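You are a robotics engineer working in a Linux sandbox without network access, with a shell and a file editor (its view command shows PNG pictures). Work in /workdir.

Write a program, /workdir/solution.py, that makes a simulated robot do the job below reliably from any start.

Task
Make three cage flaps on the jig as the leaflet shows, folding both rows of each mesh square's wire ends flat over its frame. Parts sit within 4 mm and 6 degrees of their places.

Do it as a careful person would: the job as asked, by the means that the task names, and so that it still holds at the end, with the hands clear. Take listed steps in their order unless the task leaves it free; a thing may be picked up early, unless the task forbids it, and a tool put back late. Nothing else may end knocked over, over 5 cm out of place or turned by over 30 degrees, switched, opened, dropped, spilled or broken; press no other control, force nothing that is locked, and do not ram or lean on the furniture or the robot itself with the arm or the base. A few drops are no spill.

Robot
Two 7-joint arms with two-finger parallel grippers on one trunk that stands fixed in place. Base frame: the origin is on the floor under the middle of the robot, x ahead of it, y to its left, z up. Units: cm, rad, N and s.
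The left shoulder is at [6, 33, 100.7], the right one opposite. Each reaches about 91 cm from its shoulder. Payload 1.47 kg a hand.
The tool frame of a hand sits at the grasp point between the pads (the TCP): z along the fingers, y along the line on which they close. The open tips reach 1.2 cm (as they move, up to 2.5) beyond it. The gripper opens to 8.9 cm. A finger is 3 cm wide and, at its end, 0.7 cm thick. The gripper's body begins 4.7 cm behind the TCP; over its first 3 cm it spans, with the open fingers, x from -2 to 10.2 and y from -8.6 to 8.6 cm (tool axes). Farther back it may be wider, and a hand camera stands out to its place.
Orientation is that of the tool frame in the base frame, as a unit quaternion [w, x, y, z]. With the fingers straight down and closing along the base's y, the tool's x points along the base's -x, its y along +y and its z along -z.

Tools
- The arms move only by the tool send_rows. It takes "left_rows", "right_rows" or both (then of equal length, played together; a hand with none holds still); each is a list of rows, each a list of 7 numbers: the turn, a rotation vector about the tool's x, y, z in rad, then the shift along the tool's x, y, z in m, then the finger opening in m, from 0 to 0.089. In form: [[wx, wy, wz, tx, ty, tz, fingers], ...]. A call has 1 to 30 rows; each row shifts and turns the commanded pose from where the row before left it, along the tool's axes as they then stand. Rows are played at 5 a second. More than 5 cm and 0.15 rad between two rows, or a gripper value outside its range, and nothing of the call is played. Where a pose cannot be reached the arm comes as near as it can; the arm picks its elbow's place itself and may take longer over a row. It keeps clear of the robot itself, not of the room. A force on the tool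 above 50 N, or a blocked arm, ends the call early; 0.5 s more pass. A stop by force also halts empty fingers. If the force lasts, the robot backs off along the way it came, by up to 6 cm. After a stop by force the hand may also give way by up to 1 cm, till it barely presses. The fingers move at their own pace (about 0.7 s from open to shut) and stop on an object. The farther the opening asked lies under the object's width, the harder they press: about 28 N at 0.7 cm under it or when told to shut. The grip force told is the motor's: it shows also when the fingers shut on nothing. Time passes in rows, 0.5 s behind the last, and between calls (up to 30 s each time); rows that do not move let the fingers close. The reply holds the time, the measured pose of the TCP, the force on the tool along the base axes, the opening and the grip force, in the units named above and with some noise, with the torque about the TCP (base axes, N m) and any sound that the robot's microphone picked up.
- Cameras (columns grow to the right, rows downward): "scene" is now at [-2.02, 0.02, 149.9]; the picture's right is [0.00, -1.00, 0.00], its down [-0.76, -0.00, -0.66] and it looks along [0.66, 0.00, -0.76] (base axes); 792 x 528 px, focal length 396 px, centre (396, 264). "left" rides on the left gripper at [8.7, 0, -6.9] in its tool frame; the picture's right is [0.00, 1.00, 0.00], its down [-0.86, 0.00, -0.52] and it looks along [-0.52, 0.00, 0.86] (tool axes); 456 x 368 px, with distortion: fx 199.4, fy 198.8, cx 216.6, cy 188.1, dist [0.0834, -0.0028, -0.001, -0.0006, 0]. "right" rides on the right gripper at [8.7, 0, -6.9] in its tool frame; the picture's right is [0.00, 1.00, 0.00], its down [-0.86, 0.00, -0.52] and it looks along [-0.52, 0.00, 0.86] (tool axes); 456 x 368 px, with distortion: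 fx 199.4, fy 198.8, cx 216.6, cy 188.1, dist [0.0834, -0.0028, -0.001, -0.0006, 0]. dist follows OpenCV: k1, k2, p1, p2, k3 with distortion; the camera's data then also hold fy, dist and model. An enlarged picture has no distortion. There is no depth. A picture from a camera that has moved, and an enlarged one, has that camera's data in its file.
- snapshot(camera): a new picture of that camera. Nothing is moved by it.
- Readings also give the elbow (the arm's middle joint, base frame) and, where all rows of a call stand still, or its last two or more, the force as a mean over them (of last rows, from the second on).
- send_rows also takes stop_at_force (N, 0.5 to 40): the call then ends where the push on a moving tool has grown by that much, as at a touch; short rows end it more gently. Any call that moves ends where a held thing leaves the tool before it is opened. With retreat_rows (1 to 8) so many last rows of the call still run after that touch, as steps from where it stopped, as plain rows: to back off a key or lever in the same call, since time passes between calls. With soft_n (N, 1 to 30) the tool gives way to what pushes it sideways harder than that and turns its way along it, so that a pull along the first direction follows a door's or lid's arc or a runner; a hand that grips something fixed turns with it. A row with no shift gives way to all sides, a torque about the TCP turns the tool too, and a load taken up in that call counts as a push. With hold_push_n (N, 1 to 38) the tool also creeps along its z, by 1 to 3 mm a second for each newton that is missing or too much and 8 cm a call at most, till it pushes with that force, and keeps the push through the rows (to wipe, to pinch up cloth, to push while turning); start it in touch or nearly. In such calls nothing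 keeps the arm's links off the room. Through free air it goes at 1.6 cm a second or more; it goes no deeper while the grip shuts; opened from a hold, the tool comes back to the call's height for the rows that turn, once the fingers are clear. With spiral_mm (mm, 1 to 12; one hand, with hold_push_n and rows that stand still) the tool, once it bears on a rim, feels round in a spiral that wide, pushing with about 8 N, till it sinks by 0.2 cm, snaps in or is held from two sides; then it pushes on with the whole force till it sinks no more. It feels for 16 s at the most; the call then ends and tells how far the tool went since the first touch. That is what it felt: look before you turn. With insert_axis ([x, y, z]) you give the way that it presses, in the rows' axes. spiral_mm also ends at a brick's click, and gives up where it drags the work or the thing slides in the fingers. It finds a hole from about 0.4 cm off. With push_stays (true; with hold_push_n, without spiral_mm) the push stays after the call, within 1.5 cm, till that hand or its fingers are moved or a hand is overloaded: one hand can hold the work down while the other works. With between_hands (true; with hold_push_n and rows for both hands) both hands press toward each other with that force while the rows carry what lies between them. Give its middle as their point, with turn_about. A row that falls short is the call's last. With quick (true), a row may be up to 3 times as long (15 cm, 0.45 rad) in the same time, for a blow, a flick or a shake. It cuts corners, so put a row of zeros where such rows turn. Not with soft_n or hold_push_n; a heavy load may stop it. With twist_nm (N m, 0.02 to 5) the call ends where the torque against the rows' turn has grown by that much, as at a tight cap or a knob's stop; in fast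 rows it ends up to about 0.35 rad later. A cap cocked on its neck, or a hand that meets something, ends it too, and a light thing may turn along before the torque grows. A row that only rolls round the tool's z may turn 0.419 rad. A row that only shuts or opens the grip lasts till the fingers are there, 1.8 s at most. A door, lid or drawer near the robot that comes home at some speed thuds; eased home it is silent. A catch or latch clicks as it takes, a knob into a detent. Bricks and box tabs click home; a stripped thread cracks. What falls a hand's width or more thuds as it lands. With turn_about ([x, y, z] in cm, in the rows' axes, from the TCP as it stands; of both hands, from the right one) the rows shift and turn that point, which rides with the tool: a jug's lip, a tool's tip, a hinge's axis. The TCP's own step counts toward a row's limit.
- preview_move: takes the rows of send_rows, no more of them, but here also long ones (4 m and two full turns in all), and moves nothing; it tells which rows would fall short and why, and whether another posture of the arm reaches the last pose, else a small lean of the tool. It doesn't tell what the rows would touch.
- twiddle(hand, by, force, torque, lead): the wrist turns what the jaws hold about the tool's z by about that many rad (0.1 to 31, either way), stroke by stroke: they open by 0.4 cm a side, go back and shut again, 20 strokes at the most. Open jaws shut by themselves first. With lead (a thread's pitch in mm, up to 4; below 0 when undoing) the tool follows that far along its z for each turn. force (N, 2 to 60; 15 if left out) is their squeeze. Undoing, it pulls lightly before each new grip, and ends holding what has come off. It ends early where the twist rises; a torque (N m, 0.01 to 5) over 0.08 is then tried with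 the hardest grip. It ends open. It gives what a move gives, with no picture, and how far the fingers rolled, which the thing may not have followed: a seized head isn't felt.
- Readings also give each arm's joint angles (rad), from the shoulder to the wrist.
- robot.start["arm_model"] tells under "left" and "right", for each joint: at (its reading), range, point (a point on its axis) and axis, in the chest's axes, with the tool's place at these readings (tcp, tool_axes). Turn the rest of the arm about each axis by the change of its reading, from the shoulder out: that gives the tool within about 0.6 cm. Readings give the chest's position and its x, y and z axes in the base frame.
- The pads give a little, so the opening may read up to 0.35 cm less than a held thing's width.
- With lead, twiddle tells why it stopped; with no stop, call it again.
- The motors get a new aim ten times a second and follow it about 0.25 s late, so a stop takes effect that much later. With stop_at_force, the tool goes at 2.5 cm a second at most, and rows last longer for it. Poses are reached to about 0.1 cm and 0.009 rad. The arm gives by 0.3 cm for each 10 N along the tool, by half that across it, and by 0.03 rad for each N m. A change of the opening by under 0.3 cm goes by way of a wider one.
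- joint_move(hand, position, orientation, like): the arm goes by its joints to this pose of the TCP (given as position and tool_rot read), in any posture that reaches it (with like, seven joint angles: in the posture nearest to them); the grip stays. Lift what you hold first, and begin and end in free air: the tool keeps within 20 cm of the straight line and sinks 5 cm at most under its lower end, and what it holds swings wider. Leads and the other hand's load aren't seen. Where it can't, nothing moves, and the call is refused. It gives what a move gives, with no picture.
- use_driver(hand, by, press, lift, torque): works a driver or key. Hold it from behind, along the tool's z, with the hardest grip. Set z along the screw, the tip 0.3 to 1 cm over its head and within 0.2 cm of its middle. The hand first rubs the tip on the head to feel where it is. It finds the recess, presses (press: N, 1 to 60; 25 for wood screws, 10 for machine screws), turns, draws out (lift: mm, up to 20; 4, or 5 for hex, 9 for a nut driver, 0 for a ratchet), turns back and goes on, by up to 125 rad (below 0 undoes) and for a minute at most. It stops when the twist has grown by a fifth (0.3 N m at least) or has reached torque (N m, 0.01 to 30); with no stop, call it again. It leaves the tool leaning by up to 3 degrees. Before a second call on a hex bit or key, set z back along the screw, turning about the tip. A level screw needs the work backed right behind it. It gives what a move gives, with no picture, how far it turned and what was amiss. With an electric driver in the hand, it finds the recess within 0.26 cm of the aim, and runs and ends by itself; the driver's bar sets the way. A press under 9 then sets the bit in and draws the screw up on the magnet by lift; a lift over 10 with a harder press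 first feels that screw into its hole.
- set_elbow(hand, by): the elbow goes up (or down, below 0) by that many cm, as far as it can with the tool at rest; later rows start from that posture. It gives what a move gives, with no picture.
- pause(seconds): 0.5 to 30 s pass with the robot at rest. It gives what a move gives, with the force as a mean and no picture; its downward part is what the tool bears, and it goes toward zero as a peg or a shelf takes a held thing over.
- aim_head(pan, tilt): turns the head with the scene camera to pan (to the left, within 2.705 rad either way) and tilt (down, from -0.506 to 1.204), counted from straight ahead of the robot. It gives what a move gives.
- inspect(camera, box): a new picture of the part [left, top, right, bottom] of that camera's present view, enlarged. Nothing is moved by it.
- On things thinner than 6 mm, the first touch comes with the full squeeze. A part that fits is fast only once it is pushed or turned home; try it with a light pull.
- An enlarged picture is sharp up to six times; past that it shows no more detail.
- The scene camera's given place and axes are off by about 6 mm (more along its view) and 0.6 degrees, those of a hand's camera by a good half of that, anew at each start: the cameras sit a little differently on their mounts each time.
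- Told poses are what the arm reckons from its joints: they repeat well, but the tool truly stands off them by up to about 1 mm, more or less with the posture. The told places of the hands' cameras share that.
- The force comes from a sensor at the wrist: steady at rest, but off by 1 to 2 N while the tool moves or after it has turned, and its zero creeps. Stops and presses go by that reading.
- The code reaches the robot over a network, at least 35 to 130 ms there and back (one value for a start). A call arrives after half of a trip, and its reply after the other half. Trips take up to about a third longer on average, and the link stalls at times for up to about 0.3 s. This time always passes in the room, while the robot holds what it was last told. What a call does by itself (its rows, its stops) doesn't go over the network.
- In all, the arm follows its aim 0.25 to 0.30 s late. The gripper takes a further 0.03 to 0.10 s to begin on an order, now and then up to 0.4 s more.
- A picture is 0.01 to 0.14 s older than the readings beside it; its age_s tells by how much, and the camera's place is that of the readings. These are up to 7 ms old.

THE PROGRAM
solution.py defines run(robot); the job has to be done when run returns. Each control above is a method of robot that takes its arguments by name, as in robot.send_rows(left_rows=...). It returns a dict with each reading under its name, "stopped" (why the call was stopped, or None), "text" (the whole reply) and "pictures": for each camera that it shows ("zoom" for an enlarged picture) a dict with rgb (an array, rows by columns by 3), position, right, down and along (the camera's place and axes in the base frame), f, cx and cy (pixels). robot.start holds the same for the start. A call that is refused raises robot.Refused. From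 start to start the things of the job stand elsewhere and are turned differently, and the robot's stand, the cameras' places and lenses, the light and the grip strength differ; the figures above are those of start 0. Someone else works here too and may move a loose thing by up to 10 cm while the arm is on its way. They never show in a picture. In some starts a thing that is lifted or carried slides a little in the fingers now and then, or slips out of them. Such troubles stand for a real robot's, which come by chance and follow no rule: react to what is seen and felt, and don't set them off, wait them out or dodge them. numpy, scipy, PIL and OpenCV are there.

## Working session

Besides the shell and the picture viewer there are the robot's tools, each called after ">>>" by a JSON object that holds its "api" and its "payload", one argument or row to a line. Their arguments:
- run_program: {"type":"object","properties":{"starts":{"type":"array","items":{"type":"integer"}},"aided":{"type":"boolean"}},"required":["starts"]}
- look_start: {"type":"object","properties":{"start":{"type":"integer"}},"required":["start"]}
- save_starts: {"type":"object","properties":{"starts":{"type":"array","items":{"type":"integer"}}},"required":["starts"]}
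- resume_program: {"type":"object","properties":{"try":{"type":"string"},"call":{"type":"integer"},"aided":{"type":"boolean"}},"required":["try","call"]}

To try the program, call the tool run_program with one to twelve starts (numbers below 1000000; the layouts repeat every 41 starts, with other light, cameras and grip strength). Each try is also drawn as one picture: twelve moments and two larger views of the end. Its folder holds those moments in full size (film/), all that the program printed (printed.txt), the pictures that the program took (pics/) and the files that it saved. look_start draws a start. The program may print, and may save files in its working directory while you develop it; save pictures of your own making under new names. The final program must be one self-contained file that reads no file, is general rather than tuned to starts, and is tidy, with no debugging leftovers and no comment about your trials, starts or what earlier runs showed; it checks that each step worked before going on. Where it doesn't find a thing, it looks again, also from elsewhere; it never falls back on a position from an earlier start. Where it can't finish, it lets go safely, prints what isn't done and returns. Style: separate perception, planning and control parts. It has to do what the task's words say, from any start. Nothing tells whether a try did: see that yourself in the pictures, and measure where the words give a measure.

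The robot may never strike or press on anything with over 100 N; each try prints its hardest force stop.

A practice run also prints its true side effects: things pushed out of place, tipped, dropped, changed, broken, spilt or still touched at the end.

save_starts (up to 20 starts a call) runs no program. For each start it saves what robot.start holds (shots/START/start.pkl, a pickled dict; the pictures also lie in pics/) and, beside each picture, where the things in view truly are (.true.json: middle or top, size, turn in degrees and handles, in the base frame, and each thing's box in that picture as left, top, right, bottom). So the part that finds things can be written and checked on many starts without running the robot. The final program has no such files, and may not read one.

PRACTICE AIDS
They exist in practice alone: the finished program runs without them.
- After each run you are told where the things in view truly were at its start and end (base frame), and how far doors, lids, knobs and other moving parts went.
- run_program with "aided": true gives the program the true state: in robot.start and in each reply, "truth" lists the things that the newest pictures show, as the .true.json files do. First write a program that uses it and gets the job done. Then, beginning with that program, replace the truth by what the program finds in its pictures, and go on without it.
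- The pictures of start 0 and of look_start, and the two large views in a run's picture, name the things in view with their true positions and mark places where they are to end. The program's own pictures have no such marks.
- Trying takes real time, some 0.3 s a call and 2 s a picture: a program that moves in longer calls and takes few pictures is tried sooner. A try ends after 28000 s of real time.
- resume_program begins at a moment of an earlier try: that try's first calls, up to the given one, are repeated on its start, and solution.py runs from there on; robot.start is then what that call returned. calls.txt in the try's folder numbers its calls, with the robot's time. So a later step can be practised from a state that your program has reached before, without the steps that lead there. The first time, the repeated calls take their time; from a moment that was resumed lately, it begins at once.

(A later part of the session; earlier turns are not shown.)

```bash
cd /workdir && cat src/p5_job.py
```

```text
# ======================================================================================
# The job
# ======================================================================================

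MOST_MISHAPS = 25
FLAT = 87           # a row folded this far lies flat on the frame
WELL_LAID, LAID = 0.22, 0.36                # how far a part may be off its place
EXTENT = {"mesh": corners((-4.5, 4.5), (-4.5, 4.5), (0, 1)), "frame": corners((-6.5, 8), (-6, 6), (0,))}
HOVER = {"mesh": 1.15, "frame": 1.45}       # heights over the seat that clear pegs and wire ends
PLAY = {"mesh": 0.1, "frame": 0.05}          # how well a part must be lined up with its seat
SHORTFALL = {"mesh": 0.5, "frame": 0.3}     # how far over a planned grasp the fingers still get a hold
ROW_ENDS = corners(MESH_LINES[::5], (-ROW_Y, ROW_Y), [0])
AREAS = [(4, 38), (4, -36), (3, 0)]         # the middles of the bench's left, right and centre


class GiveUp(Exception):
    """The job cannot be finished."""


class Job:
    def __init__(self, robot):
        self.robot = robot
        self.arms = {hand: Arm(robot, hand) for hand in SHOULDERS}
        self.bench, self.stations, self.loose = None, [], []
        self.mishaps = 0

    # ---- getting about ---------------------------------------------------------------

    def parts(self):
        return self.loose + [part for station in self.stations for part in station.parts.values()]

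    def terrain(self, without=None, margin=0.45):
        wires = [part.wires() for part in self.parts() if part is not without]
        return Terrain(self.bench, np.concatenate([np.empty((0, 3)), *wires]), margin)

    def aside(self):
        """A small step that changes with every mishap, so that no failed look is merely repeated."""
        return pose(-(self.mishaps % 2), (0, 0.8, -0.8)[self.mishaps % 3])

    def at_least(self, place, level):
        return raised(place, max(0.0, self.bench[2, 3] + level - place[2, 3]))

    def rise(self, arm):
        """Lifts a hand to a level at which it can swing, and gives that level.
        A twisted arm dips as it unwinds, so it goes higher."""
        if self.bench is not None and arm.aim[2, 3] < self.bench[2, 3] + TRAVEL_LEVEL - 1:
            arm.move(within_reach(arm.hand, self.at_least(arm.aim, TRAVEL_LEVEL)))
        if self.bench is None or not arm.is_twisted():
            return TRAVEL_LEVEL
        arm.move(within_reach(arm.hand, self.at_least(hand_pose(*arm.aim[:3, 3], yaw_of(arm.aim)), HIGH_LEVEL)))
        return HIGH_LEVEL

    def park(self, *arms):
        """Takes hands out of each other's way and out of the head camera's sight of the bench."""
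        for arm in arms:
            rest = hand_pose(*(SHOULDERS[arm.hand] + [26, 0, 17]))
            if apart(arm.aim, rest)[0] > 1:
                self.rise(arm)
                arm.swing(rest)

    def bring(self, hand, goal):
        """Brings an empty hand to a pose in free air, by way of the travel level."""
        arm = self.arms[hand]
        self.park(*(other for other in self.arms.values() if other is not arm))
        distance, angle = apart(arm.aim, goal)
        if distance > 3 or angle > 10:
            level = self.rise(arm)
            arm.swing(within_reach(hand, self.at_least(goal, level)))
        if apart(arm.aim, goal)[0] > 0.01:
            arm.move(goal)
        return arm

    # ---- finding things --------------------------------------------------------------

    def find_bench(self):
        """The head camera and the bench as it sees it; the head turns if the jig is not in view."""
        self.park(*self.arms.values())
        for pan in (None, 0.0, -0.7, 0.7, -1.3, 1.3):
            if pan is not None:
                self.robot.aim_head(pan=pan, tilt=0.85)
            head = Camera(self.robot, "scene")
            guess = guess_bench(View(head.picture()))
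            if guess is not None:
                view = View(head.picture(apply(guess, 1.25 * PLATE)))
                match = fit(view, jig_drawing, guess, 1.2, (4, 4, 4, 0, 0, 4), 0.18)
                if match.found > 130:
                    return head, match.place
        raise GiveUp("the jig was not found")

    def set_up(self):
        """Finds the bench, and measures it closely with each hand that can work on it."""
        self.bench = self.find_bench()[1]
        seen = []
        for drawn in STATIONS[1:]:
            station = Station(self.bench @ drawn)
            self.measure(station, 6.0, 1.6)
            seen.append(station.place)
            self.bench = station.place @ inv(drawn)
        across = (seen[0] - seen[1])[:3, 3]
        self.bench = pose(*(seen[0] + seen[1])[:3, 3] / 2,
                          np.degrees(np.arctan2(-across[0], across[1]))) @ inv(STATIONS[0])
        self.stations = [Station(self.bench @ drawn) for drawn in STATIONS]

    def ready(self, hand):
        """Calibrates a hand's camera over the light board, once."""
        arm = self.arms[hand]
        spots = [self.bench @ hand_pose(x, y, 11, 0, 25) for x in (-4, 0, -7) for y in (29, -29)]
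        for spot in sorted(spots, key=lambda spot: strain(hand, spot) > 1):
            if arm.mount_error is not None:
                return
            self.bring(hand, within_reach(hand, spot)).calibrate()
        raise GiveUp(f"the {hand} camera does not show its fingers")

    def watch(self, arm, station, doubt=0.15):
        """Looks at a station from where the hand is, and corrects its pose and that of its mesh.
        Shut fingers may hide them; their last measured poses then stand."""
        view = arm.look(apply(station.place, corners((-8 - doubt, 6.5 + doubt), (-5 - doubt, 5 + doubt), (0, 2))))
        block = fit_station(view, pose(*station.place[:3, 3], yaw_of(station.place)), doubt)
        if block is not None:
            station.place = block.place
        elif arm.opening > 3:
            raise Mishap("the jig's block does not show")
        if "mesh" in station.parts and arm.opening > 3:
            grid = fit(view, grid_drawing, station.place, 0.5)
            self.confirm(station, "mesh", grid if grid.share > 0.6 else None)
        return view

    def confirm(self, station, kind, match):
        """Takes a new sighting of a seated part; if it no longer sits there, it counts as loose."""
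        part = station.parts[kind]
        if match is not None:
            part.place = match.place
        if match is None or not is_seated(part, station, LAID):
            self.loose.append(station.parts.pop(kind))
            station.folded = False
            raise Mishap(f"a {kind} has come off its place")

    def measure(self, station, height=4.2, doubt=0.15):
        """Looks at a station with an open, empty hand over it."""
        self.ready(station.hand)
        over = station.place @ self.aside() @ hand_pose(0.5, 0, height)
        arm = self.bring(station.hand, within_reach(station.hand, over))
        if arm.asked < WIDE_OPEN:
            arm.grip(WIDE_OPEN)
        return self.watch(arm, station, doubt)

    def is_new(self, kind, place, but=None):
        return all(apart(place, part.place)[0] > 2 for part in self.parts() if part.kind == kind and part is not but)

    def wanted(self):
        """The kinds of which fewer parts are known than the job needs."""
        return [kind for kind in SEATS if sum(part.kind == kind for part in self.parts()) < len(STATIONS)]

    def note(self, kind, place):
        """Adds a sighted part to the known ones, unless it is one of them."""
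        if self.is_new(kind, place):
            self.loose.append(Part(kind, place))

    def survey(self):
        """Finds the parts on the board and on the racks with the head camera."""
        head, seen_bench = self.find_bench()
        for x, y in AREAS:
            wanted = self.wanted()
            if wanted:
                view = View(head.picture(apply(seen_bench, corners((x - 22, x + 22), (y - 21, y + 21), [0]))))
            for kind in wanted:
                plane = seen_bench @ pose(x, y, 0 if kind == "mesh" else RACK_LEVEL + FRAME_WIRE)
                for match in find_parts(view, kind, [plane], 28, 5, (3, 3, 0, 0, 0, 20)):
                    self.note(kind, self.bench @ inv(seen_bench) @ match.place)

    def sweep(self, kinds, target, hand):
        """Searches around a point with a hand camera for parts that may lie at any height or slant."""
        self.ready(hand)
        centre = pose(*target[:2], self.bench[2, 3] + 1.5, yaw_of(self.bench))
        place = viewpoint(hand, centre[:3, 3], self.terrain())
        if place is None:
            return []
        arm = self.bring(hand, place)
        arm.grip(WIDE_OPEN)
        view = arm.look(apply(centre, corners((-15, 15), (-15, 15), [0])))
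        slants = [pose()] + [pose(yaw=a) @ pose(pitch=22) @ pose(yaw=-a) for a in range(0, 360, 60)]
        planes = [raised(centre, z) @ slant for z in (-2, 0, 2) for slant in slants]
        return [(kind, match.place) for kind in kinds for match in find_parts(view, kind, planes, 15, 6)
                if match.found >= 70]

    def seek(self):
        """Looks everywhere for the parts whose places are not known."""
        self.survey()
        for x, y in itertools.product((-3, 13), (27, -27, 9, -9, 45, -42)):
            if self.wanted():
                target = apply(self.bench, [x, y, 0])
                for kind, place in self.sweep(self.wanted(), target, nearest_hand(target)):
                    self.note(kind, place)

    def find_again(self, part, hand):
        """Looks for a part near its last place, and forgets it if it is not there."""
        places = [place for _, place in self.sweep([part.kind], part.place[:3, 3], hand)
                  if self.is_new(part.kind, place, part)]
        if places:
            part.place = min(places, key=lambda place: apart(place, part.place)[0])
            self.book(part)
        else:
            self.loose.remove(part)

    def book(self, part):
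        """Counts a loose part as laid if it sits on a station, at first only if it sits well. Says if it does."""
        for station in self.stations:
            if part.kind not in station.parts and is_seated(part, station, WELL_LAID if part.setbacks < 3 else LAID):
                self.loose.remove(part)
                station.parts[part.kind] = part
                return True
        return False

    def spot(self, arm, part, view=None):
        """Corrects the pose of a part that should be near its known place. Says if it is."""
        view = view or arm.look(surroundings(part))
        fit_part = fit_mesh if part.kind == "mesh" else fit_frame
        hidden = view.shows(part.wires()).mean() < 0.5
        match = fit_part(view, part.place, NEAR, 18) if hidden else fit_part(view, part.place)
        if match is None:
            planes = [raised(part.place, z) for z in (-2, -1, 0, 1)]
            match = next(iter(find_parts(view, part.kind, planes, 4, 2)), None)
        if match is None or not self.is_new(part.kind, match.place, part):
            return False
        ways = [match.place @ inv(SEATS[part.kind][0]) @ seat for seat in SEATS[part.kind]]
        part.place = min(ways, key=lambda place: apart(place, part.place)[1])
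        return True

    def spot_frames(self, view, but):
        """Corrects the poses of the loose frames of which a view shows a piece, and forgets any that has gone."""
        for part in self.loose:
            if part.kind == "frame" and part is not but:
                match = fit(view, frame_drawing, part.place, 0.8, (0.3, 0.3, 0.05, 0.3, 0.3, 0.7))
                if match.share > 0.6:
                    part.place = match.place
                elif match.seen > 15 and match.share < 0.25:
                    self.loose.remove(part)
                    raise Mishap("a frame is no longer where it was")

    # ---- laying parts ----------------------------------------------------------------

    def next_transfer(self, kind):
        """The next part to lay; but first, a frame that lies where a mesh belongs goes back on a rack."""
        free = [station for station in self.stations if kind not in station.parts]
        strays = [part for part in self.loose if part.kind != kind == "mesh" and lies_on(part, free)]
        racks = [Station(self.bench @ slot, is_rack=True) for slot in RACK_SLOTS]
        racks = [rack for rack in racks if not any(lies_on(part, [rack]) for part in self.loose
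                                                   if part.kind == "frame" and part not in strays)]
        for parts, places in ((strays, racks), ([part for part in self.loose if part.kind == kind], free)):
            plan = choose_transfer([plan_transfers(part, places, self.terrain(part)) for part in parts], places)
            if plan is not None:
                return plan
        raise GiveUp(f"no {kind} can be reached")

    def lay_next(self, kind):
        if self.wanted():
            self.seek()
        plan = self.next_transfer(kind)
        self.ready(plan.hand)
        arm, part = self.arms[plan.hand], plan.part
        try:
            plan = self.line_up(arm, plan)
            self.pick(arm, plan)
            self.lift(arm, plan)
            self.lay(arm, plan)
        except (Mishap, self.robot.Refused):
            self.let_go(arm)
            part.setbacks += 1
            if part.setbacks % 2 == 0:      # something else may have moved, too
                self.loose = [part]
            self.find_again(part, arm.hand)
            raise

    def line_up(self, arm, plan):
        """Comes down over the part in stages, looking and planning anew at each."""
        part = plan.part
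        part.failed.append(plan.grasp)
        self.bring(arm.hand, within_reach(arm.hand, self.at_least(raised(part.place @ plan.grasp.taken, 5), 8.5)))
        part.failed.pop()
        if arm.asked < WIDE_OPEN:
            arm.grip(WIDE_OPEN)
        for _ in range(4):
            view = arm.look(surroundings(part))
            if not self.spot(arm, part, view):
                raise Mishap(f"the {part.kind} is no longer where it was")
            self.spot_frames(view, part)
            goal = raised(part.place @ plan.grasp.taken, 2)
            distance, angle = apart(arm.tool, goal)
            if distance < 0.4 and angle < 3:
                return plan
            plan = plan_transfers(part, [plan.station], self.terrain(part), [arm.hand]).get(plan.station)
            if plan is None:
                raise Mishap(f"this hand cannot take the {part.kind} where it lies")
            goal = raised(part.place @ plan.grasp.taken, 2)
            if norm((goal - arm.aim)[:2, 3]) > 1.5 or apart(goal, arm.aim)[1] > 12:
                self.bring(arm.hand, within_reach(arm.hand, self.at_least(goal, 8.5)))
            arm.asked = plan.grasp.gape
            arm.settle(goal)
        raise Mishap(f"the hand does not come to rest over the {part.kind}")

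    def pick(self, arm, plan):
        part, grasp = plan.part, plan.grasp
        goal = part.place @ grasp.taken
        part.failed.append(grasp)
        if arm.move(goal, 0.3, touch=4) and apart(arm.tool, goal)[0] > SHORTFALL[part.kind]:
            raise Mishap(f"the fingers met something beside the {part.kind}")
        arm.grip(grasp.squeeze)
        if not arm.holds(grasp.width):
            raise Mishap(f"the fingers missed the {part.kind}")
        part.failed.pop()
        plan.in_hand = inv(grasp.held)
        part.place = arm.tool @ plan.in_hand

    def carry(self, arm, plan, goal, pace=2.0, touch=None):
        """Moves a held part to a pose, keeping track of where it was last."""
        arm.trail.append(arm.aim)
        try:
            return arm.move(within_reach(arm.hand, goal @ inv(plan.in_hand)), pace, touch)
        finally:
            plan.part.place = arm.tool @ plan.in_hand

    def check_hold(self, arm, plan, view=None):
        """Feels and sees that the part is still held, and how it now sits in the fingers."""
        if not (arm.holds(plan.grasp.width) and self.spot(arm, plan.part, None if plan.grasp.is_pinch else view)):
            raise Mishap(f"the {plan.part.kind} is not in the hand")
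        plan.in_hand = inv(arm.tool) @ plan.part.place

    def lift(self, arm, plan):
        """Slides the held part clear of what hangs over it, and raises it for carrying."""
        part = plan.part
        low = raised(part.place, SLIDE_LEVEL)
        clear = shifted(low, plan.way_out)
        for goal in ([low, clear] if plan.way_out.any() else []) + [raised(clear, 1.3)]:
            if self.carry(arm, plan, goal, 0.5, touch=6):
                raise Mishap(f"the {part.kind} is caught on something")
        level = self.bench[2, 3] + CARRY_LEVEL
        self.carry(arm, plan, raised(part.place, max(0.5, level - part.wires()[:, 2].min())))
        self.check_hold(arm, plan)

    def lay(self, arm, plan):
        part, station = plan.part, plan.station
        beyond = (inv(station.place) @ part.place)[0, 3]
        if part.kind == "frame" and beyond > 2:             # draws the long tail clear of the leaflet
            self.carry(arm, plan, shifted(part.place, -beyond * station.place[:3, 0]))
        self.carry(arm, plan, self.at_least(station.place @ plan.seat, CARRY_LEVEL))
        if station.is_rack:
            self.carry(arm, plan, raised(station.place @ plan.seat, 0.1), 0.3, touch=2.5)
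            arm.release(plan.grasp.width)
            self.find_again(part, arm.hand)
            return
        lowest = self.align(arm, plan)
        if lowest < HOVER[part.kind] - 0.15:
            self.carry(arm, plan, raised(seat_for(plan), lowest), 0.15, touch=2.5)
        arm.release(plan.grasp.width)
        view = self.measure(station) if plan.grasp.is_pinch else self.watch(arm, station)
        if not (self.spot(arm, part, view) and self.book(part)):
            raise Mishap(f"the {part.kind} did not drop into its place")

    def align(self, arm, plan):
        """Steers a held part to just over its seat by sight. Gives the least height over the
        seat that it can be lowered to before the fingers meet something."""
        part = plan.part
        terrain = self.terrain(part, 0.2)
        for attempt in range(7):
            self.check_hold(arm, plan, self.watch(arm, plan.station))
            seat = seat_for(plan)
            lowest = max(0.05, -terrain.room(seat @ inv(plan.in_hand), plan.grasp.width))
            goal = raised(seat, max(lowest, HOVER[part.kind]))
            misses = apply(part.place, ROW_ENDS) - apply(goal, ROW_ENDS)
            if norm(misses @ seat[:3, :3] * [0.6, 1, 0.35], axis=1).max() < PLAY[part.kind] + 0.015 * attempt:
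                break
            arm.aim = arm.tool
            if attempt:
                self.carry(arm, plan, raised(goal, 0.3))
            self.carry(arm, plan, goal, 0.6)
        return lowest

    def let_go(self, arm):
        """Puts back whatever the hand still holds, and lifts the hand clear."""
        trail, arm.trail = arm.trail, []
        if trail and arm.feels_something():
            for place in trail[:0:-1]:
                arm.move(place, 2.0)
            arm.move(raised(trail[0], 0.1), 0.3, touch=3)
        if arm.feels_something():
            arm.grip(min(WIDE_OPEN, arm.opening + 0.6))
        self.rise(arm)

    # ---- folding ---------------------------------------------------------------------

    def check(self, station):
        """Looks that both parts still sit on a station, and gives the angles of the two rows."""
        view = self.measure(station)
        self.confirm(station, "frame", fit_frame(view, raised(station.place, FRAME_SEAT)))
        angles = row_angles(view, station.parts["mesh"].place)
        if None in angles:
            raise Mishap("a row of wire ends does not show")
        return angles

    def fold(self, station):
        arm = self.arms[station.hand]
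        for attempt in range(7):
            angles = self.check(station)
            if min(angles) >= FLAT - (3 if attempt > 3 else 0):
                station.folded = True
                return
            if min(angles) < 28:
                bend_rows(arm, station.place, min(angles), (0.25, 0.17, 0.1, 0.33)[attempt % 4])
                continue
            mesh = pose(*station.parts["mesh"].place[:2, 3], station.place[2, 3], yaw_of(station.place))
            for side, angle in zip(SIDES, angles):
                if angle < FLAT:
                    press_row(arm, mesh, side, angle, 0.5 + 0.12 * attempt)
        raise Mishap("a row of wire ends does not lie flat")

    # ---- the whole -------------------------------------------------------------------

    def step(self):
        """Does the next thing in the leaflet's order. Says if there was one."""
        if not self.stations:
            self.set_up()
        for kind in SEATS:
            if any(kind not in station.parts for station in self.stations):
                self.lay_next(kind)
                return True
        order = sorted(self.stations, key=lambda station: station.place[1, 3])
        for station in order:
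            if not station.folded:
                self.fold(station)
                return True
        for station in order[-2::-1]:       # a last look at the flaps that were finished earlier
            station.folded = min(self.check(station)) >= FLAT - 3
        return not all(station.folded for station in order)

    def work(self):
        for self.mishaps in range(MOST_MISHAPS):
            try:
                while self.step():
                    pass
                return
            except (Mishap, self.robot.Refused) as trouble:
                print("Trying again:", trouble)
        raise GiveUp("too many steps failed")

    def withdraw(self):
        for arm in self.arms.values():
            try:
                self.let_go(arm)
                self.park(arm)
            except (Mishap, self.robot.Refused) as trouble:
                print(f"The {arm.hand} hand did not get back to its rest:", trouble)

    def report(self):
        for name, station in itertools.zip_longest(("middle", "left", "right"), self.stations):
            undone = [f"{kind} not laid" for kind in SEATS if station is None or kind not in station.parts]
            if station is None or not station.folded:
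                undone.append("rows not folded")
            print(f"The {name} flap:", ", ".join(undone) or "done")


def surroundings(part):
    return apply(part.place, 1.3 * EXTENT[part.kind])


def seat_for(plan):
    """Where the part is to be laid. A frame goes midway between the rows of its mesh, and a
    little far, since it creeps back as it drops and as the rows are pressed."""
    place = plan.station.place
    if plan.part.kind == "frame":
        mesh = inv(place) @ plan.station.parts["mesh"].place
        place = place @ pose(0.12, mesh[1, 3], 0, wrap(2 * yaw_of(mesh)) / 2)
    return place @ plan.seat


def is_seated(part, station, limit):
    """Whether the part lies flat on the station, with its origin and its middle in their places."""
    points = np.array([(0, 0, 0), FRAME_MIDDLE if part.kind == "frame" else (0, 0, 0)])
    return any(norm((apply(off, points) - points)[:, :2], axis=1).max() < limit
               and abs(off[2, 3]) < 0.2 and tilt_of(off) < 2.5 and abs(yaw_of(off)) < 4
               for off in (inv(station.place @ seat) @ part.place for seat in SEATS[part.kind]))


def run(robot):
    job = Job(robot)
    try:
        job.work()
    except GiveUp as reason:
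        print("Not finished:", reason)
    job.withdraw()
    job.report()
```

```bash
cd /workdir && cat src/p1_drawings.py src/p3_planning.py
```

```text
"""Makes three cage flaps on the jig: meshes over the pegs, frames on the meshes, then both
rows of wire ends of every mesh folded flat over its frame.

The file has five parts: drawings, perception, planning, control and the job itself.
Lengths are in cm and angles in degrees. A pose is a 4 x 4 matrix.
"""
import functools
import itertools
from dataclasses import dataclass, field

import cv2
import numpy as np
from numpy.linalg import inv, norm
from scipy import fft, ndimage
from scipy.spatial import cKDTree
from scipy.spatial.transform import Rotation


# ======================================================================================
# Geometry helpers
# ======================================================================================

def pose(x=0.0, y=0.0, z=0.0, yaw=0.0, pitch=0.0, roll=0.0):
    return join([x, y, z], Rotation.from_euler("ZYX", [yaw, pitch, roll], degrees=True).as_matrix())


def join(position, axes):
    result = np.eye(4)
    result[:3, :3], result[:3, 3] = axes, position
    return result


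def apply(place, points):
    return np.asarray(points, float) @ place[:3, :3].T + place[:3, 3]


def shifted(place, step):
    return join(place[:3, 3] + step, place[:3, :3])


def raised(place, height):
    return shifted(place, [0, 0, height])


def yaw_of(place):
    return np.degrees(np.arctan2(place[1, 0], place[0, 0]))


def tilt_of(place):
    return np.degrees(np.arccos(min(1.0, abs(place[2, 2]))))


def turn_between(start, end):
    """The rotation vector (rad, base axes) that takes one pose's axes to the other's."""
    return Rotation.from_matrix(end[:3, :3] @ start[:3, :3].T).as_rotvec()


def apart(one, other):
    """The distance and the angle between two poses."""
    return norm(one[:3, 3] - other[:3, 3]), np.degrees(norm(turn_between(one, other)))


def unit(vectors):
    return vectors / np.maximum(norm(vectors, axis=-1, keepdims=True), 1e-12)


def wrap(angle):
    return (angle + 180) % 360 - 180


def spread(lines, step):
    """Points about `step` apart along polylines, and the direction of the line at each."""
    points, directions = [], []
    for line in lines:
        line = np.asarray(line, float)
        for a, b in zip(line, line[1:]):
            count = max(1, round(norm(b - a) / step))
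            points += [a + (b - a) * (i + 0.5) / count for i in range(count)]
            directions += [b - a] * count
    return np.array(points), unit(np.array(directions))


def corners(*spans):
    return np.array(list(itertools.product(*spans)), float)


# ======================================================================================
# Drawings: the shapes of the parts, the work board and the hand
# ======================================================================================
# A station is one block of the jig. Its origin is on the block's top between the two big
# pegs, x points to the back rail, y to the left. Both parts are drawn as they lie on it.

SIDES = (1, -1)
MESH_PITCH = 1.26
MESH_LINES = (np.arange(6) - 2.5) * MESH_PITCH
MESH_WIRE, FRAME_WIRE = 0.06, 0.11          # radii
ROW_Y, ROW_KNEE, PRONG = 3.6, 0.5, 0.8      # a row's place, where it bends, its length above that
LEG_Y = 3.33
FRAME_SEAT = 0.3                            # height of the frame's wire over the block

MESH_GRID = ([[(x, y, 0.13) for x in (-4, *MESH_LINES, 4)] for y in MESH_LINES]
             + [[(x, y, 0.06) for y in MESH_LINES] for x in MESH_LINES])
HALF_U = [(-5.74, 0), (-5.66, 0.9), (-5.46, 2.05), (-5.1, 2.75), (-4.6, 3.15), (-4.0, LEG_Y), (3.85, LEG_Y)]
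SHORT_TAIL, LONG_TAIL = [(7.6, -6.2)], [(5.6, 4.73), (20.05, 6.76)]
FRAME_MIDDLE = (7.16, 0.28, 0)
FRAME_LINE = [(x, y, 0) for x, y in SHORT_TAIL + [(x, -y) for x, y in HALF_U[:0:-1]] + HALF_U + LONG_TAIL]


def row_lines(side, angle, start=0.0):
    """The six wire ends of one row, folded inward by `angle`."""
    way = np.array([0, -side * np.sin(np.radians(angle)), np.cos(np.radians(angle))])
    return [[(x, side * ROW_Y, ROW_KNEE) + way * k for k in (start, PRONG)] for x in MESH_LINES]


def post(x, radius, shoulder, top_radius, top):
    """The corners of a round peg with a pointed top."""
    turns = np.linspace(0, 2 * np.pi, 16, endpoint=False)
    return np.array([(x + r * np.cos(t), r * np.sin(t), z) for t in turns
                     for r, z in ((radius, 0), (radius, shoulder), (top_radius, top))])


BLOCK = corners((-7.02, 4.24), (-3.85, 3.85), (-1.8, 0))
BLOCK_TOP = BLOCK[1::2]
POSTS = ([post(x, 0.447, 0.51, 0.18, 0.82) for x in (-2.52, 2.52)]
         + [post(x, 0.254, 0.55, 0.15, 0.8) for x in (-6.31, -5.15)])

# The bench's origin is on the work board under the middle station, with that station's axes.
STATIONS = [pose(0, y, 3.0) for y in (0, 12.5, -12.5)]
PLATE = corners((-7.98, 15.02), (-19.05, 20.45), (0, 1.2))
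BACK_RAIL = corners((12.3, 13.6), (-10.2, 19.6), (1.2, 3.2))
TABLE_LEVEL, RACK_LEVEL = -1.2, 2.0
RACK_SLOTS = [pose(7, y, RACK_LEVEL + FRAME_WIRE - FRAME_SEAT) for y in (37, -26, -37.7)]
TABLE = corners((-15, 45), (-56.5, 80), (TABLE_LEVEL,))
FIXTURES = ([corners((-13.5, 40.5), (-44, 44), (0,)), PLATE, BACK_RAIL]
            + [corners(x, y, (1.2,)) for x in ((-9.3, -6), (13, 16.3)) for y in ((18.4, 21.8), (-20.4, -17))]
            + [corners((x - 0.45, x + 0.45), y, (RACK_LEVEL,))
               for x in (4.0, 9.4, 17.75) for y in ((32.2, 44.1), (-43.4, -20.1))]
            + [apply(station, solid) for station in STATIONS for solid in (BLOCK, *POSTS)])
LEAFLET = [corners((21 + 0.73 * z, 41), (-17, 25.6), (z + 1,)) for z in range(27)]


def tip_reach(opening):
    """How far the finger tips reach beyond the TCP; the fingers swing on links."""
    return np.sqrt(5.5 ** 2 - (opening / 2 - 0.9) ** 2) - 3.004


def finger_solids(opening):
    """Convex solids, in the tool frame, that generously cover what a hand camera sees of its hand."""
    tip, pad = tip_reach(opening), opening / 2
    finger = [corners((-1.6, 1.6), (pad - 0.08, pad + 0.8), (tip + 0.05, tip - 4.5)),
              corners((-1.2, 1.2), (pad, pad + 1.3), (tip - 1.0, tip - 4.5)),
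              np.r_[corners((-1.4, 1.4), (pad, pad + 1.7), (tip - 4.1, tip - 5.5)),
                    corners((-1.2, 1.2), (1.0, 5.6), (-5.0,))]]
    palm = corners((-2, 3.2), (-8.6, 8.6), (-4.6, -5.5))
    return [solid * [1, side, 1] for solid in finger for side in SIDES] + [palm]


# ======================================================================================
# Planning: which hand takes which part where, and how it holds it
# ======================================================================================

SHOULDERS = {"left": np.array([6, 33, 100.7]), "right": np.array([6, -33, 100.7])}
UPPER_ARM, FOREARM = 29.8, 35.1
WRIST_BACK, WRIST_ASIDE = 24.7, 7.6         # where the wrist's centre is, from the TCP
LEAST_STRETCH, EASY_STRETCH, MOST_STRETCH = 16, 59, 63.8
SLIDE_LEVEL, CARRY_LEVEL = 0.2, 5.6         # of a held part, over the board
TRAVEL_LEVEL, HIGH_LEVEL = 11, 23           # of the TCP on long moves; higher for a twisted arm
TRAPPED = 20                                # the cost of lifting a part with another one over it


@dataclass(eq=False)
class Part:
    kind: str
    place: np.ndarray
    failed: list = field(default_factory=list)      # grasps that did not work on it
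    setbacks: int = 0

    def wires(self):
        rows = [[(x, side * ROW_Y, ROW_KNEE + z) for x in (-3.3, 3.3)] for side in SIDES for z in (0, PRONG)]
        return apply(self.place, spread(MESH_GRID + rows if self.kind == "mesh" else [FRAME_LINE], 0.1)[0])


@dataclass(eq=False)
class Station:
    place: np.ndarray
    parts: dict = field(default_factory=dict)       # what is seated on it, by kind
    folded: bool = False
    is_rack: bool = False                           # a mere place to put a frame away

    def __post_init__(self):
        self.hand = nearest_hand(self.place[:3, 3])     # the hand that checks and folds here


@dataclass(eq=False)
class Grasp:
    """Where the tool is, in the part's frame, as it shuts (`taken`) and afterwards (`held`)."""
    taken: np.ndarray
    held: np.ndarray
    width: float
    gape: float
    squeeze: float
    cost: float

    @property
    def is_pinch(self):
        return self.width < 1


@dataclass(eq=False)
class Transfer:
    part: Part
    station: Station
    hand: str
    grasp: Grasp
    way_out: np.ndarray     # the level step that frees the part before it is lifted
    seat: np.ndarray        # the part's pose on the station
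    cost: float
    in_hand: np.ndarray = None      # the part's pose in the tool frame, once it is held


def hand_pose(x, y, z, yaw=0.0, lean=0.0):
    """Fingers down and the camera toward `yaw`; `lean` swings the finger tips that way."""
    return pose(x, y, z, yaw, -lean, 180)


def grasps_at(spot, width, play, leans, rolls, cost):
    """Grasps with the lowest edge of the finger tips at `spot`, shutting along its y."""
    for flip, lean, roll in itertools.product((0, 180), leans, rolls):
        tool = hand_pose(0, 0, 1.5 * abs(np.sin(np.radians(lean))), flip, lean) @ pose(z=-tip_reach(width))
        yield Grasp(spot @ pose(z=abs(roll) / 50, roll=roll) @ tool, spot @ tool, width, width + play,
                    max(0.0, width - 0.47), cost + abs(lean) / 25 + abs(roll) / 8)


def mesh_grasps():
    """Across both rows, else pinching one row. Such a pinch may roll outward: the mesh tips up."""
    leans = (0, 10, 20, 30, -10, -20)
    for x in (0, -MESH_PITCH, MESH_PITCH, -2 * MESH_PITCH, 2 * MESH_PITCH):
        yield from grasps_at(pose(x, 0, 0.15), 7.35, 0.95, leans, [0], x * x / 4)
        for side in SIDES:
            yield from grasps_at(pose(x, side * ROW_Y, 0.4), 0.1, 1.2, leans,
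                                 -side * np.array([0, 8, 16]), 1.5 + x * x / 4)


def frame_grasps():
    """Across both legs, else pinching the long tail or a leg."""
    leans = (0, 10, 20, 30, 38, 45, -10)
    root, end = np.array(LONG_TAIL)
    way = unit(end - root)
    for depth, cost in ((0.45, 0), (0.2, 2.5)):
        for x in (-2.2, -1.4, -0.7, -0.25, 0.8, 2.0):
            yield from grasps_at(pose(x, 0, -depth), 6.88, 1.1, leans, [0], cost + abs(x) / 4)
            for side in SIDES:
                yield from grasps_at(pose(x, side * LEG_Y, -depth), 0.22, 1.3, leans[:3], [0], cost + 7 - side)
        for along in (1.7, 3.5):
            spot = pose(*(root + along * way), -depth, np.degrees(np.arctan2(way[1], way[0])))
            yield from grasps_at(spot, 0.22, 1.3, leans[:4], [0], cost + 5 + along / 4)


GRASPS = {"mesh": list(mesh_grasps()), "frame": list(frame_grasps())}
SEATS = {"mesh": [pose(), pose(yaw=180)], "frame": [pose(z=FRAME_SEAT)]}


def nearest_hand(point):
    return min(SHOULDERS, key=lambda hand: norm(SHOULDERS[hand] - point))


def wrist(hand, tool):
    """The line from the shoulder to the wrist's centre, and the wrist's roll from straight."""
    x, y, z = (apply(tool, [0, 0, -WRIST_BACK]) - SHOULDERS[hand]) @ tool[:3, :3]
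    return tool[:3, :3] @ ([x, y, z] - WRIST_ASIDE * unit([x, y, 0])), np.degrees(np.arctan2(y, x))


def upright_joints(hand, tool):
    """Joint angles (rad) that about give this pose, with the elbow on top and the wrist unwound."""
    line, roll = wrist(hand, tool)
    stretch, heading = norm(line), np.arctan2(line[1], line[0])
    lift, fold = (np.arccos(np.clip((UPPER_ARM ** 2 + b * b - c * c) / (2 * UPPER_ARM * b), -1, 1))
                  for b, c in ((stretch, FOREARM), (FOREARM, stretch)))
    shoulder, elbow = np.arccos(line[2] / stretch) - lift - 0.18, np.pi - fold + 0.4    # both links are cranked
    pitch = np.pi - np.arcsin(tool[:2, 2] @ unit(line[:2]))
    sense = -1 if hand == "left" else 1
    return np.r_[sense * heading, shoulder, 0, elbow, 0, pitch - shoulder - elbow, -sense * np.radians(roll)].tolist()


def strain(hand, tool):
    """A cost for holding the tool there; infinite out of reach."""
    line, roll = wrist(hand, tool)
    if not LEAST_STRETCH < norm(line) < MOST_STRETCH or abs(roll) > 125:
        return np.inf
    return 0.25 * max(0, norm(line) - EASY_STRETCH) + (roll / 120) ** 2


def within_reach(hand, tool):
    """The pose, drawn toward the shoulder as far as needed."""
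    while norm(wrist(hand, tool)[0]) > MOST_STRETCH:
        tool = shifted(tool, 0.2 * unit(SHOULDERS[hand] - apply(tool, [0, 0, -WRIST_BACK])))
    return tool


@functools.cache
def hand_points(opening):
    """Points on the lower surface of the hand, in the tool frame."""
    tip, pad = tip_reach(opening), opening / 2
    width = np.linspace(-1.5, 1.5, 13)
    half = np.r_[corners(width, pad + np.linspace(0, 0.7, 4), [tip]),
                 corners(width, [pad + 1.0, pad + 1.3], [tip - 0.6]),
                 corners((-1.5, 1.5), pad + np.linspace(0, 0.7, 3), tip - np.arange(0.3, 3, 0.4)),
                 corners(width[::3], [pad + 1.3, pad + 2.2], [tip - 4.0]),
                 corners((-2, 0, 2), np.linspace(0, 8.6, 12), [-4.7]),
                 corners(np.linspace(2, 11, 12), (0, 1.2, 2.4), [-4.9]),
                 corners((-5.5, 5.5), (0, 3, 6), (-9, -15, -22))]
    return np.r_[half, half * [1, -1, 1]]


class Terrain:
    """A height map of the bench with parts on it, to tell how much room the hand has."""
    CELL, CORNER, SHAPE = 0.1, np.array([-30, -70]), (750, 1500)

    def __init__(self, bench, wires, margin):
        self.bench, self.to_bench, self.wires = bench, inv(bench), wires
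        heights = np.full(self.SHAPE, TABLE_LEVEL, np.float32)
        heights[:, :self.cells(TABLE)[1].min()] = 99            # a wall stands at the table's end
        for solid in FIXTURES + LEAFLET:
            area = tuple(slice(span.min(), span.max() + 1) for span in self.cells(solid))
            heights[area] = np.maximum(heights[area], solid[:, 2].max())
        points = apply(self.to_bench, wires)
        np.maximum.at(heights, self.cells(points), points[:, 2] + FRAME_WIRE + margin)
        self.tight, self.roomy = (cv2.dilate(heights, cv2.getStructuringElement(cv2.MORPH_ELLIPSE, (n, n)))
                                  for n in (5, 11))

    def cells(self, points):
        index = np.rint((points[:, :2] - self.CORNER) / self.CELL).astype(int)
        return tuple(np.clip(index, 0, np.subtract(self.SHAPE, 1)).T)

    def gaps(self, points, roomy=False):
        """How far each of the points is over what lies under or close beside it."""
        points = apply(self.to_bench, points)
        return points[:, 2] - (self.roomy if roomy else self.tight)[self.cells(points)]

    def clashes(self, points):
        return (self.gaps(points) < -0.3).sum()

    def room(self, tool, *openings, roomy=False):
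        return min(self.gaps(apply(tool, hand_points(opening)), roomy).min() for opening in openings)


def ways_out(part, terrain):
    """Level steps that take a part out from under the wires over it, with their costs, best first."""
    points = part.wires()[::2] + [0, 0, SLIDE_LEVEL]
    overhead = terrain.wires[:, 2] > points[:, 2].max() + FRAME_WIRE
    roof = cKDTree(terrain.wires[overhead, :2])

    def rated(step):
        gap = roof.query((points + step)[:, :2], distance_upper_bound=1)[0].min()
        return norm(step) / 4 + TRAPPED * max(0, 1 - gap) ** 2, tuple(step)

    ways = [rated(np.zeros(3))]
    if ways[0][0] > 0:
        floor = Terrain(terrain.bench, terrain.wires[~overhead], 0.45)
        close = floor.clashes(points)       # it may lie so close to something that it seems to touch it
        for yaw in range(0, 360, 10):
            steps = itertools.takewhile(lambda step: floor.clashes(points + step) <= close,
                                        apply(pose(yaw=yaw), corners(np.arange(0.5, 12, 0.25), [0], [0])))
            ways.append(min(map(rated, steps), default=ways[0]))
    return [(cost, np.array(step)) for cost, step in sorted(set(ways))]


def can_slide(part, grasp, step, terrain):
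    """Whether the grasp keeps the part level, and the fingers have room all along the step."""
    return not step.any() or (np.allclose(grasp.taken, grasp.held) and all(
        terrain.room(shifted(part.place @ grasp.taken, point), grasp.width) > -0.25
        for point in spread([[0 * step, 1.1 * step]], 0.3)[0]))


def plan_transfers(part, stations, terrain, hands=tuple(SHOULDERS)):
    """The best transfer of a part to each of the stations that it can be brought to."""
    best, ways = {}, ways_out(part, terrain)
    for grasp in GRASPS[part.kind]:
        tool = part.place @ grasp.taken
        if terrain.room(tool, grasp.gape, grasp.width) < -0.25:
            continue
        effort, step = next(way for way in ways if can_slide(part, grasp, way[1], terrain))
        cramped = terrain.room(tool, grasp.gape, grasp.width, roomy=True) < -0.25
        doubt = sum(abs(grasp.width - other.width) < 1 and apart(grasp.taken, other.taken)[0] < 3
                    for other in part.failed) + part.failed.count(grasp)
        taking = {hand: grasp.cost + effort + 1.2 * cramped + doubt
                  + max(strain(hand, shifted(tool, move)) for move in (0, step, [0, 0, 2])) for hand in hands}
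        for hand, station, seat in itertools.product(hands, stations, SEATS[part.kind]):
            cost = (taking[hand] + min(apart(part.place, station.place)[0], 10) / 8
                    + strain(hand, raised(station.place @ seat @ grasp.held, 3)))
            if cost < (best[station].cost if station in best else np.inf):
                best[station] = Transfer(part, station, hand, grasp, step, seat, cost)
    return best


def choose_transfer(options, stations):
    """Pairs parts with stations at the least total cost and gives the transfer to make first:
    a part that lies on a station, else the one for the middle station; a trapped part waits."""
    slots = list(stations) + [None] * len(options)
    pairings = [[plans[station] for plans, station in zip(options, order) if station in plans]
                for order in itertools.permutations(slots, len(options))]
    chosen = min(pairings, key=lambda pairing: sum(transfer.cost - 100 for transfer in pairing))
    return min(chosen, default=None,
               key=lambda t: (not lies_on(t.part, stations), t.cost > TRAPPED / 2, stations.index(t.station)))


def lies_on(part, stations):
    return any((abs(apply(inv(station.place), part.wires())[:, :2]) < 5).all(1).any() for station in stations)


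def viewpoint(hand, target, terrain):
    """A free pose from which the hand's camera looks down on a point from about 27 cm."""
    way = unit((target - SHOULDERS[hand]) * [1, 1, 0])
    for back, lean in itertools.product(range(0, 30, 2), (25, 10, -5, -20)):
        tool = hand_pose(*(target - back * way), np.degrees(np.arctan2(way[1], way[0])), lean)
        tool = within_reach(hand, tool @ pose(2.7, 0, -17.6))
        if norm(wrist(hand, tool)[0]) > LEAST_STRETCH + 8 and terrain.room(tool, 8.9, roomy=True) > 3:
            return tool
    return None
```

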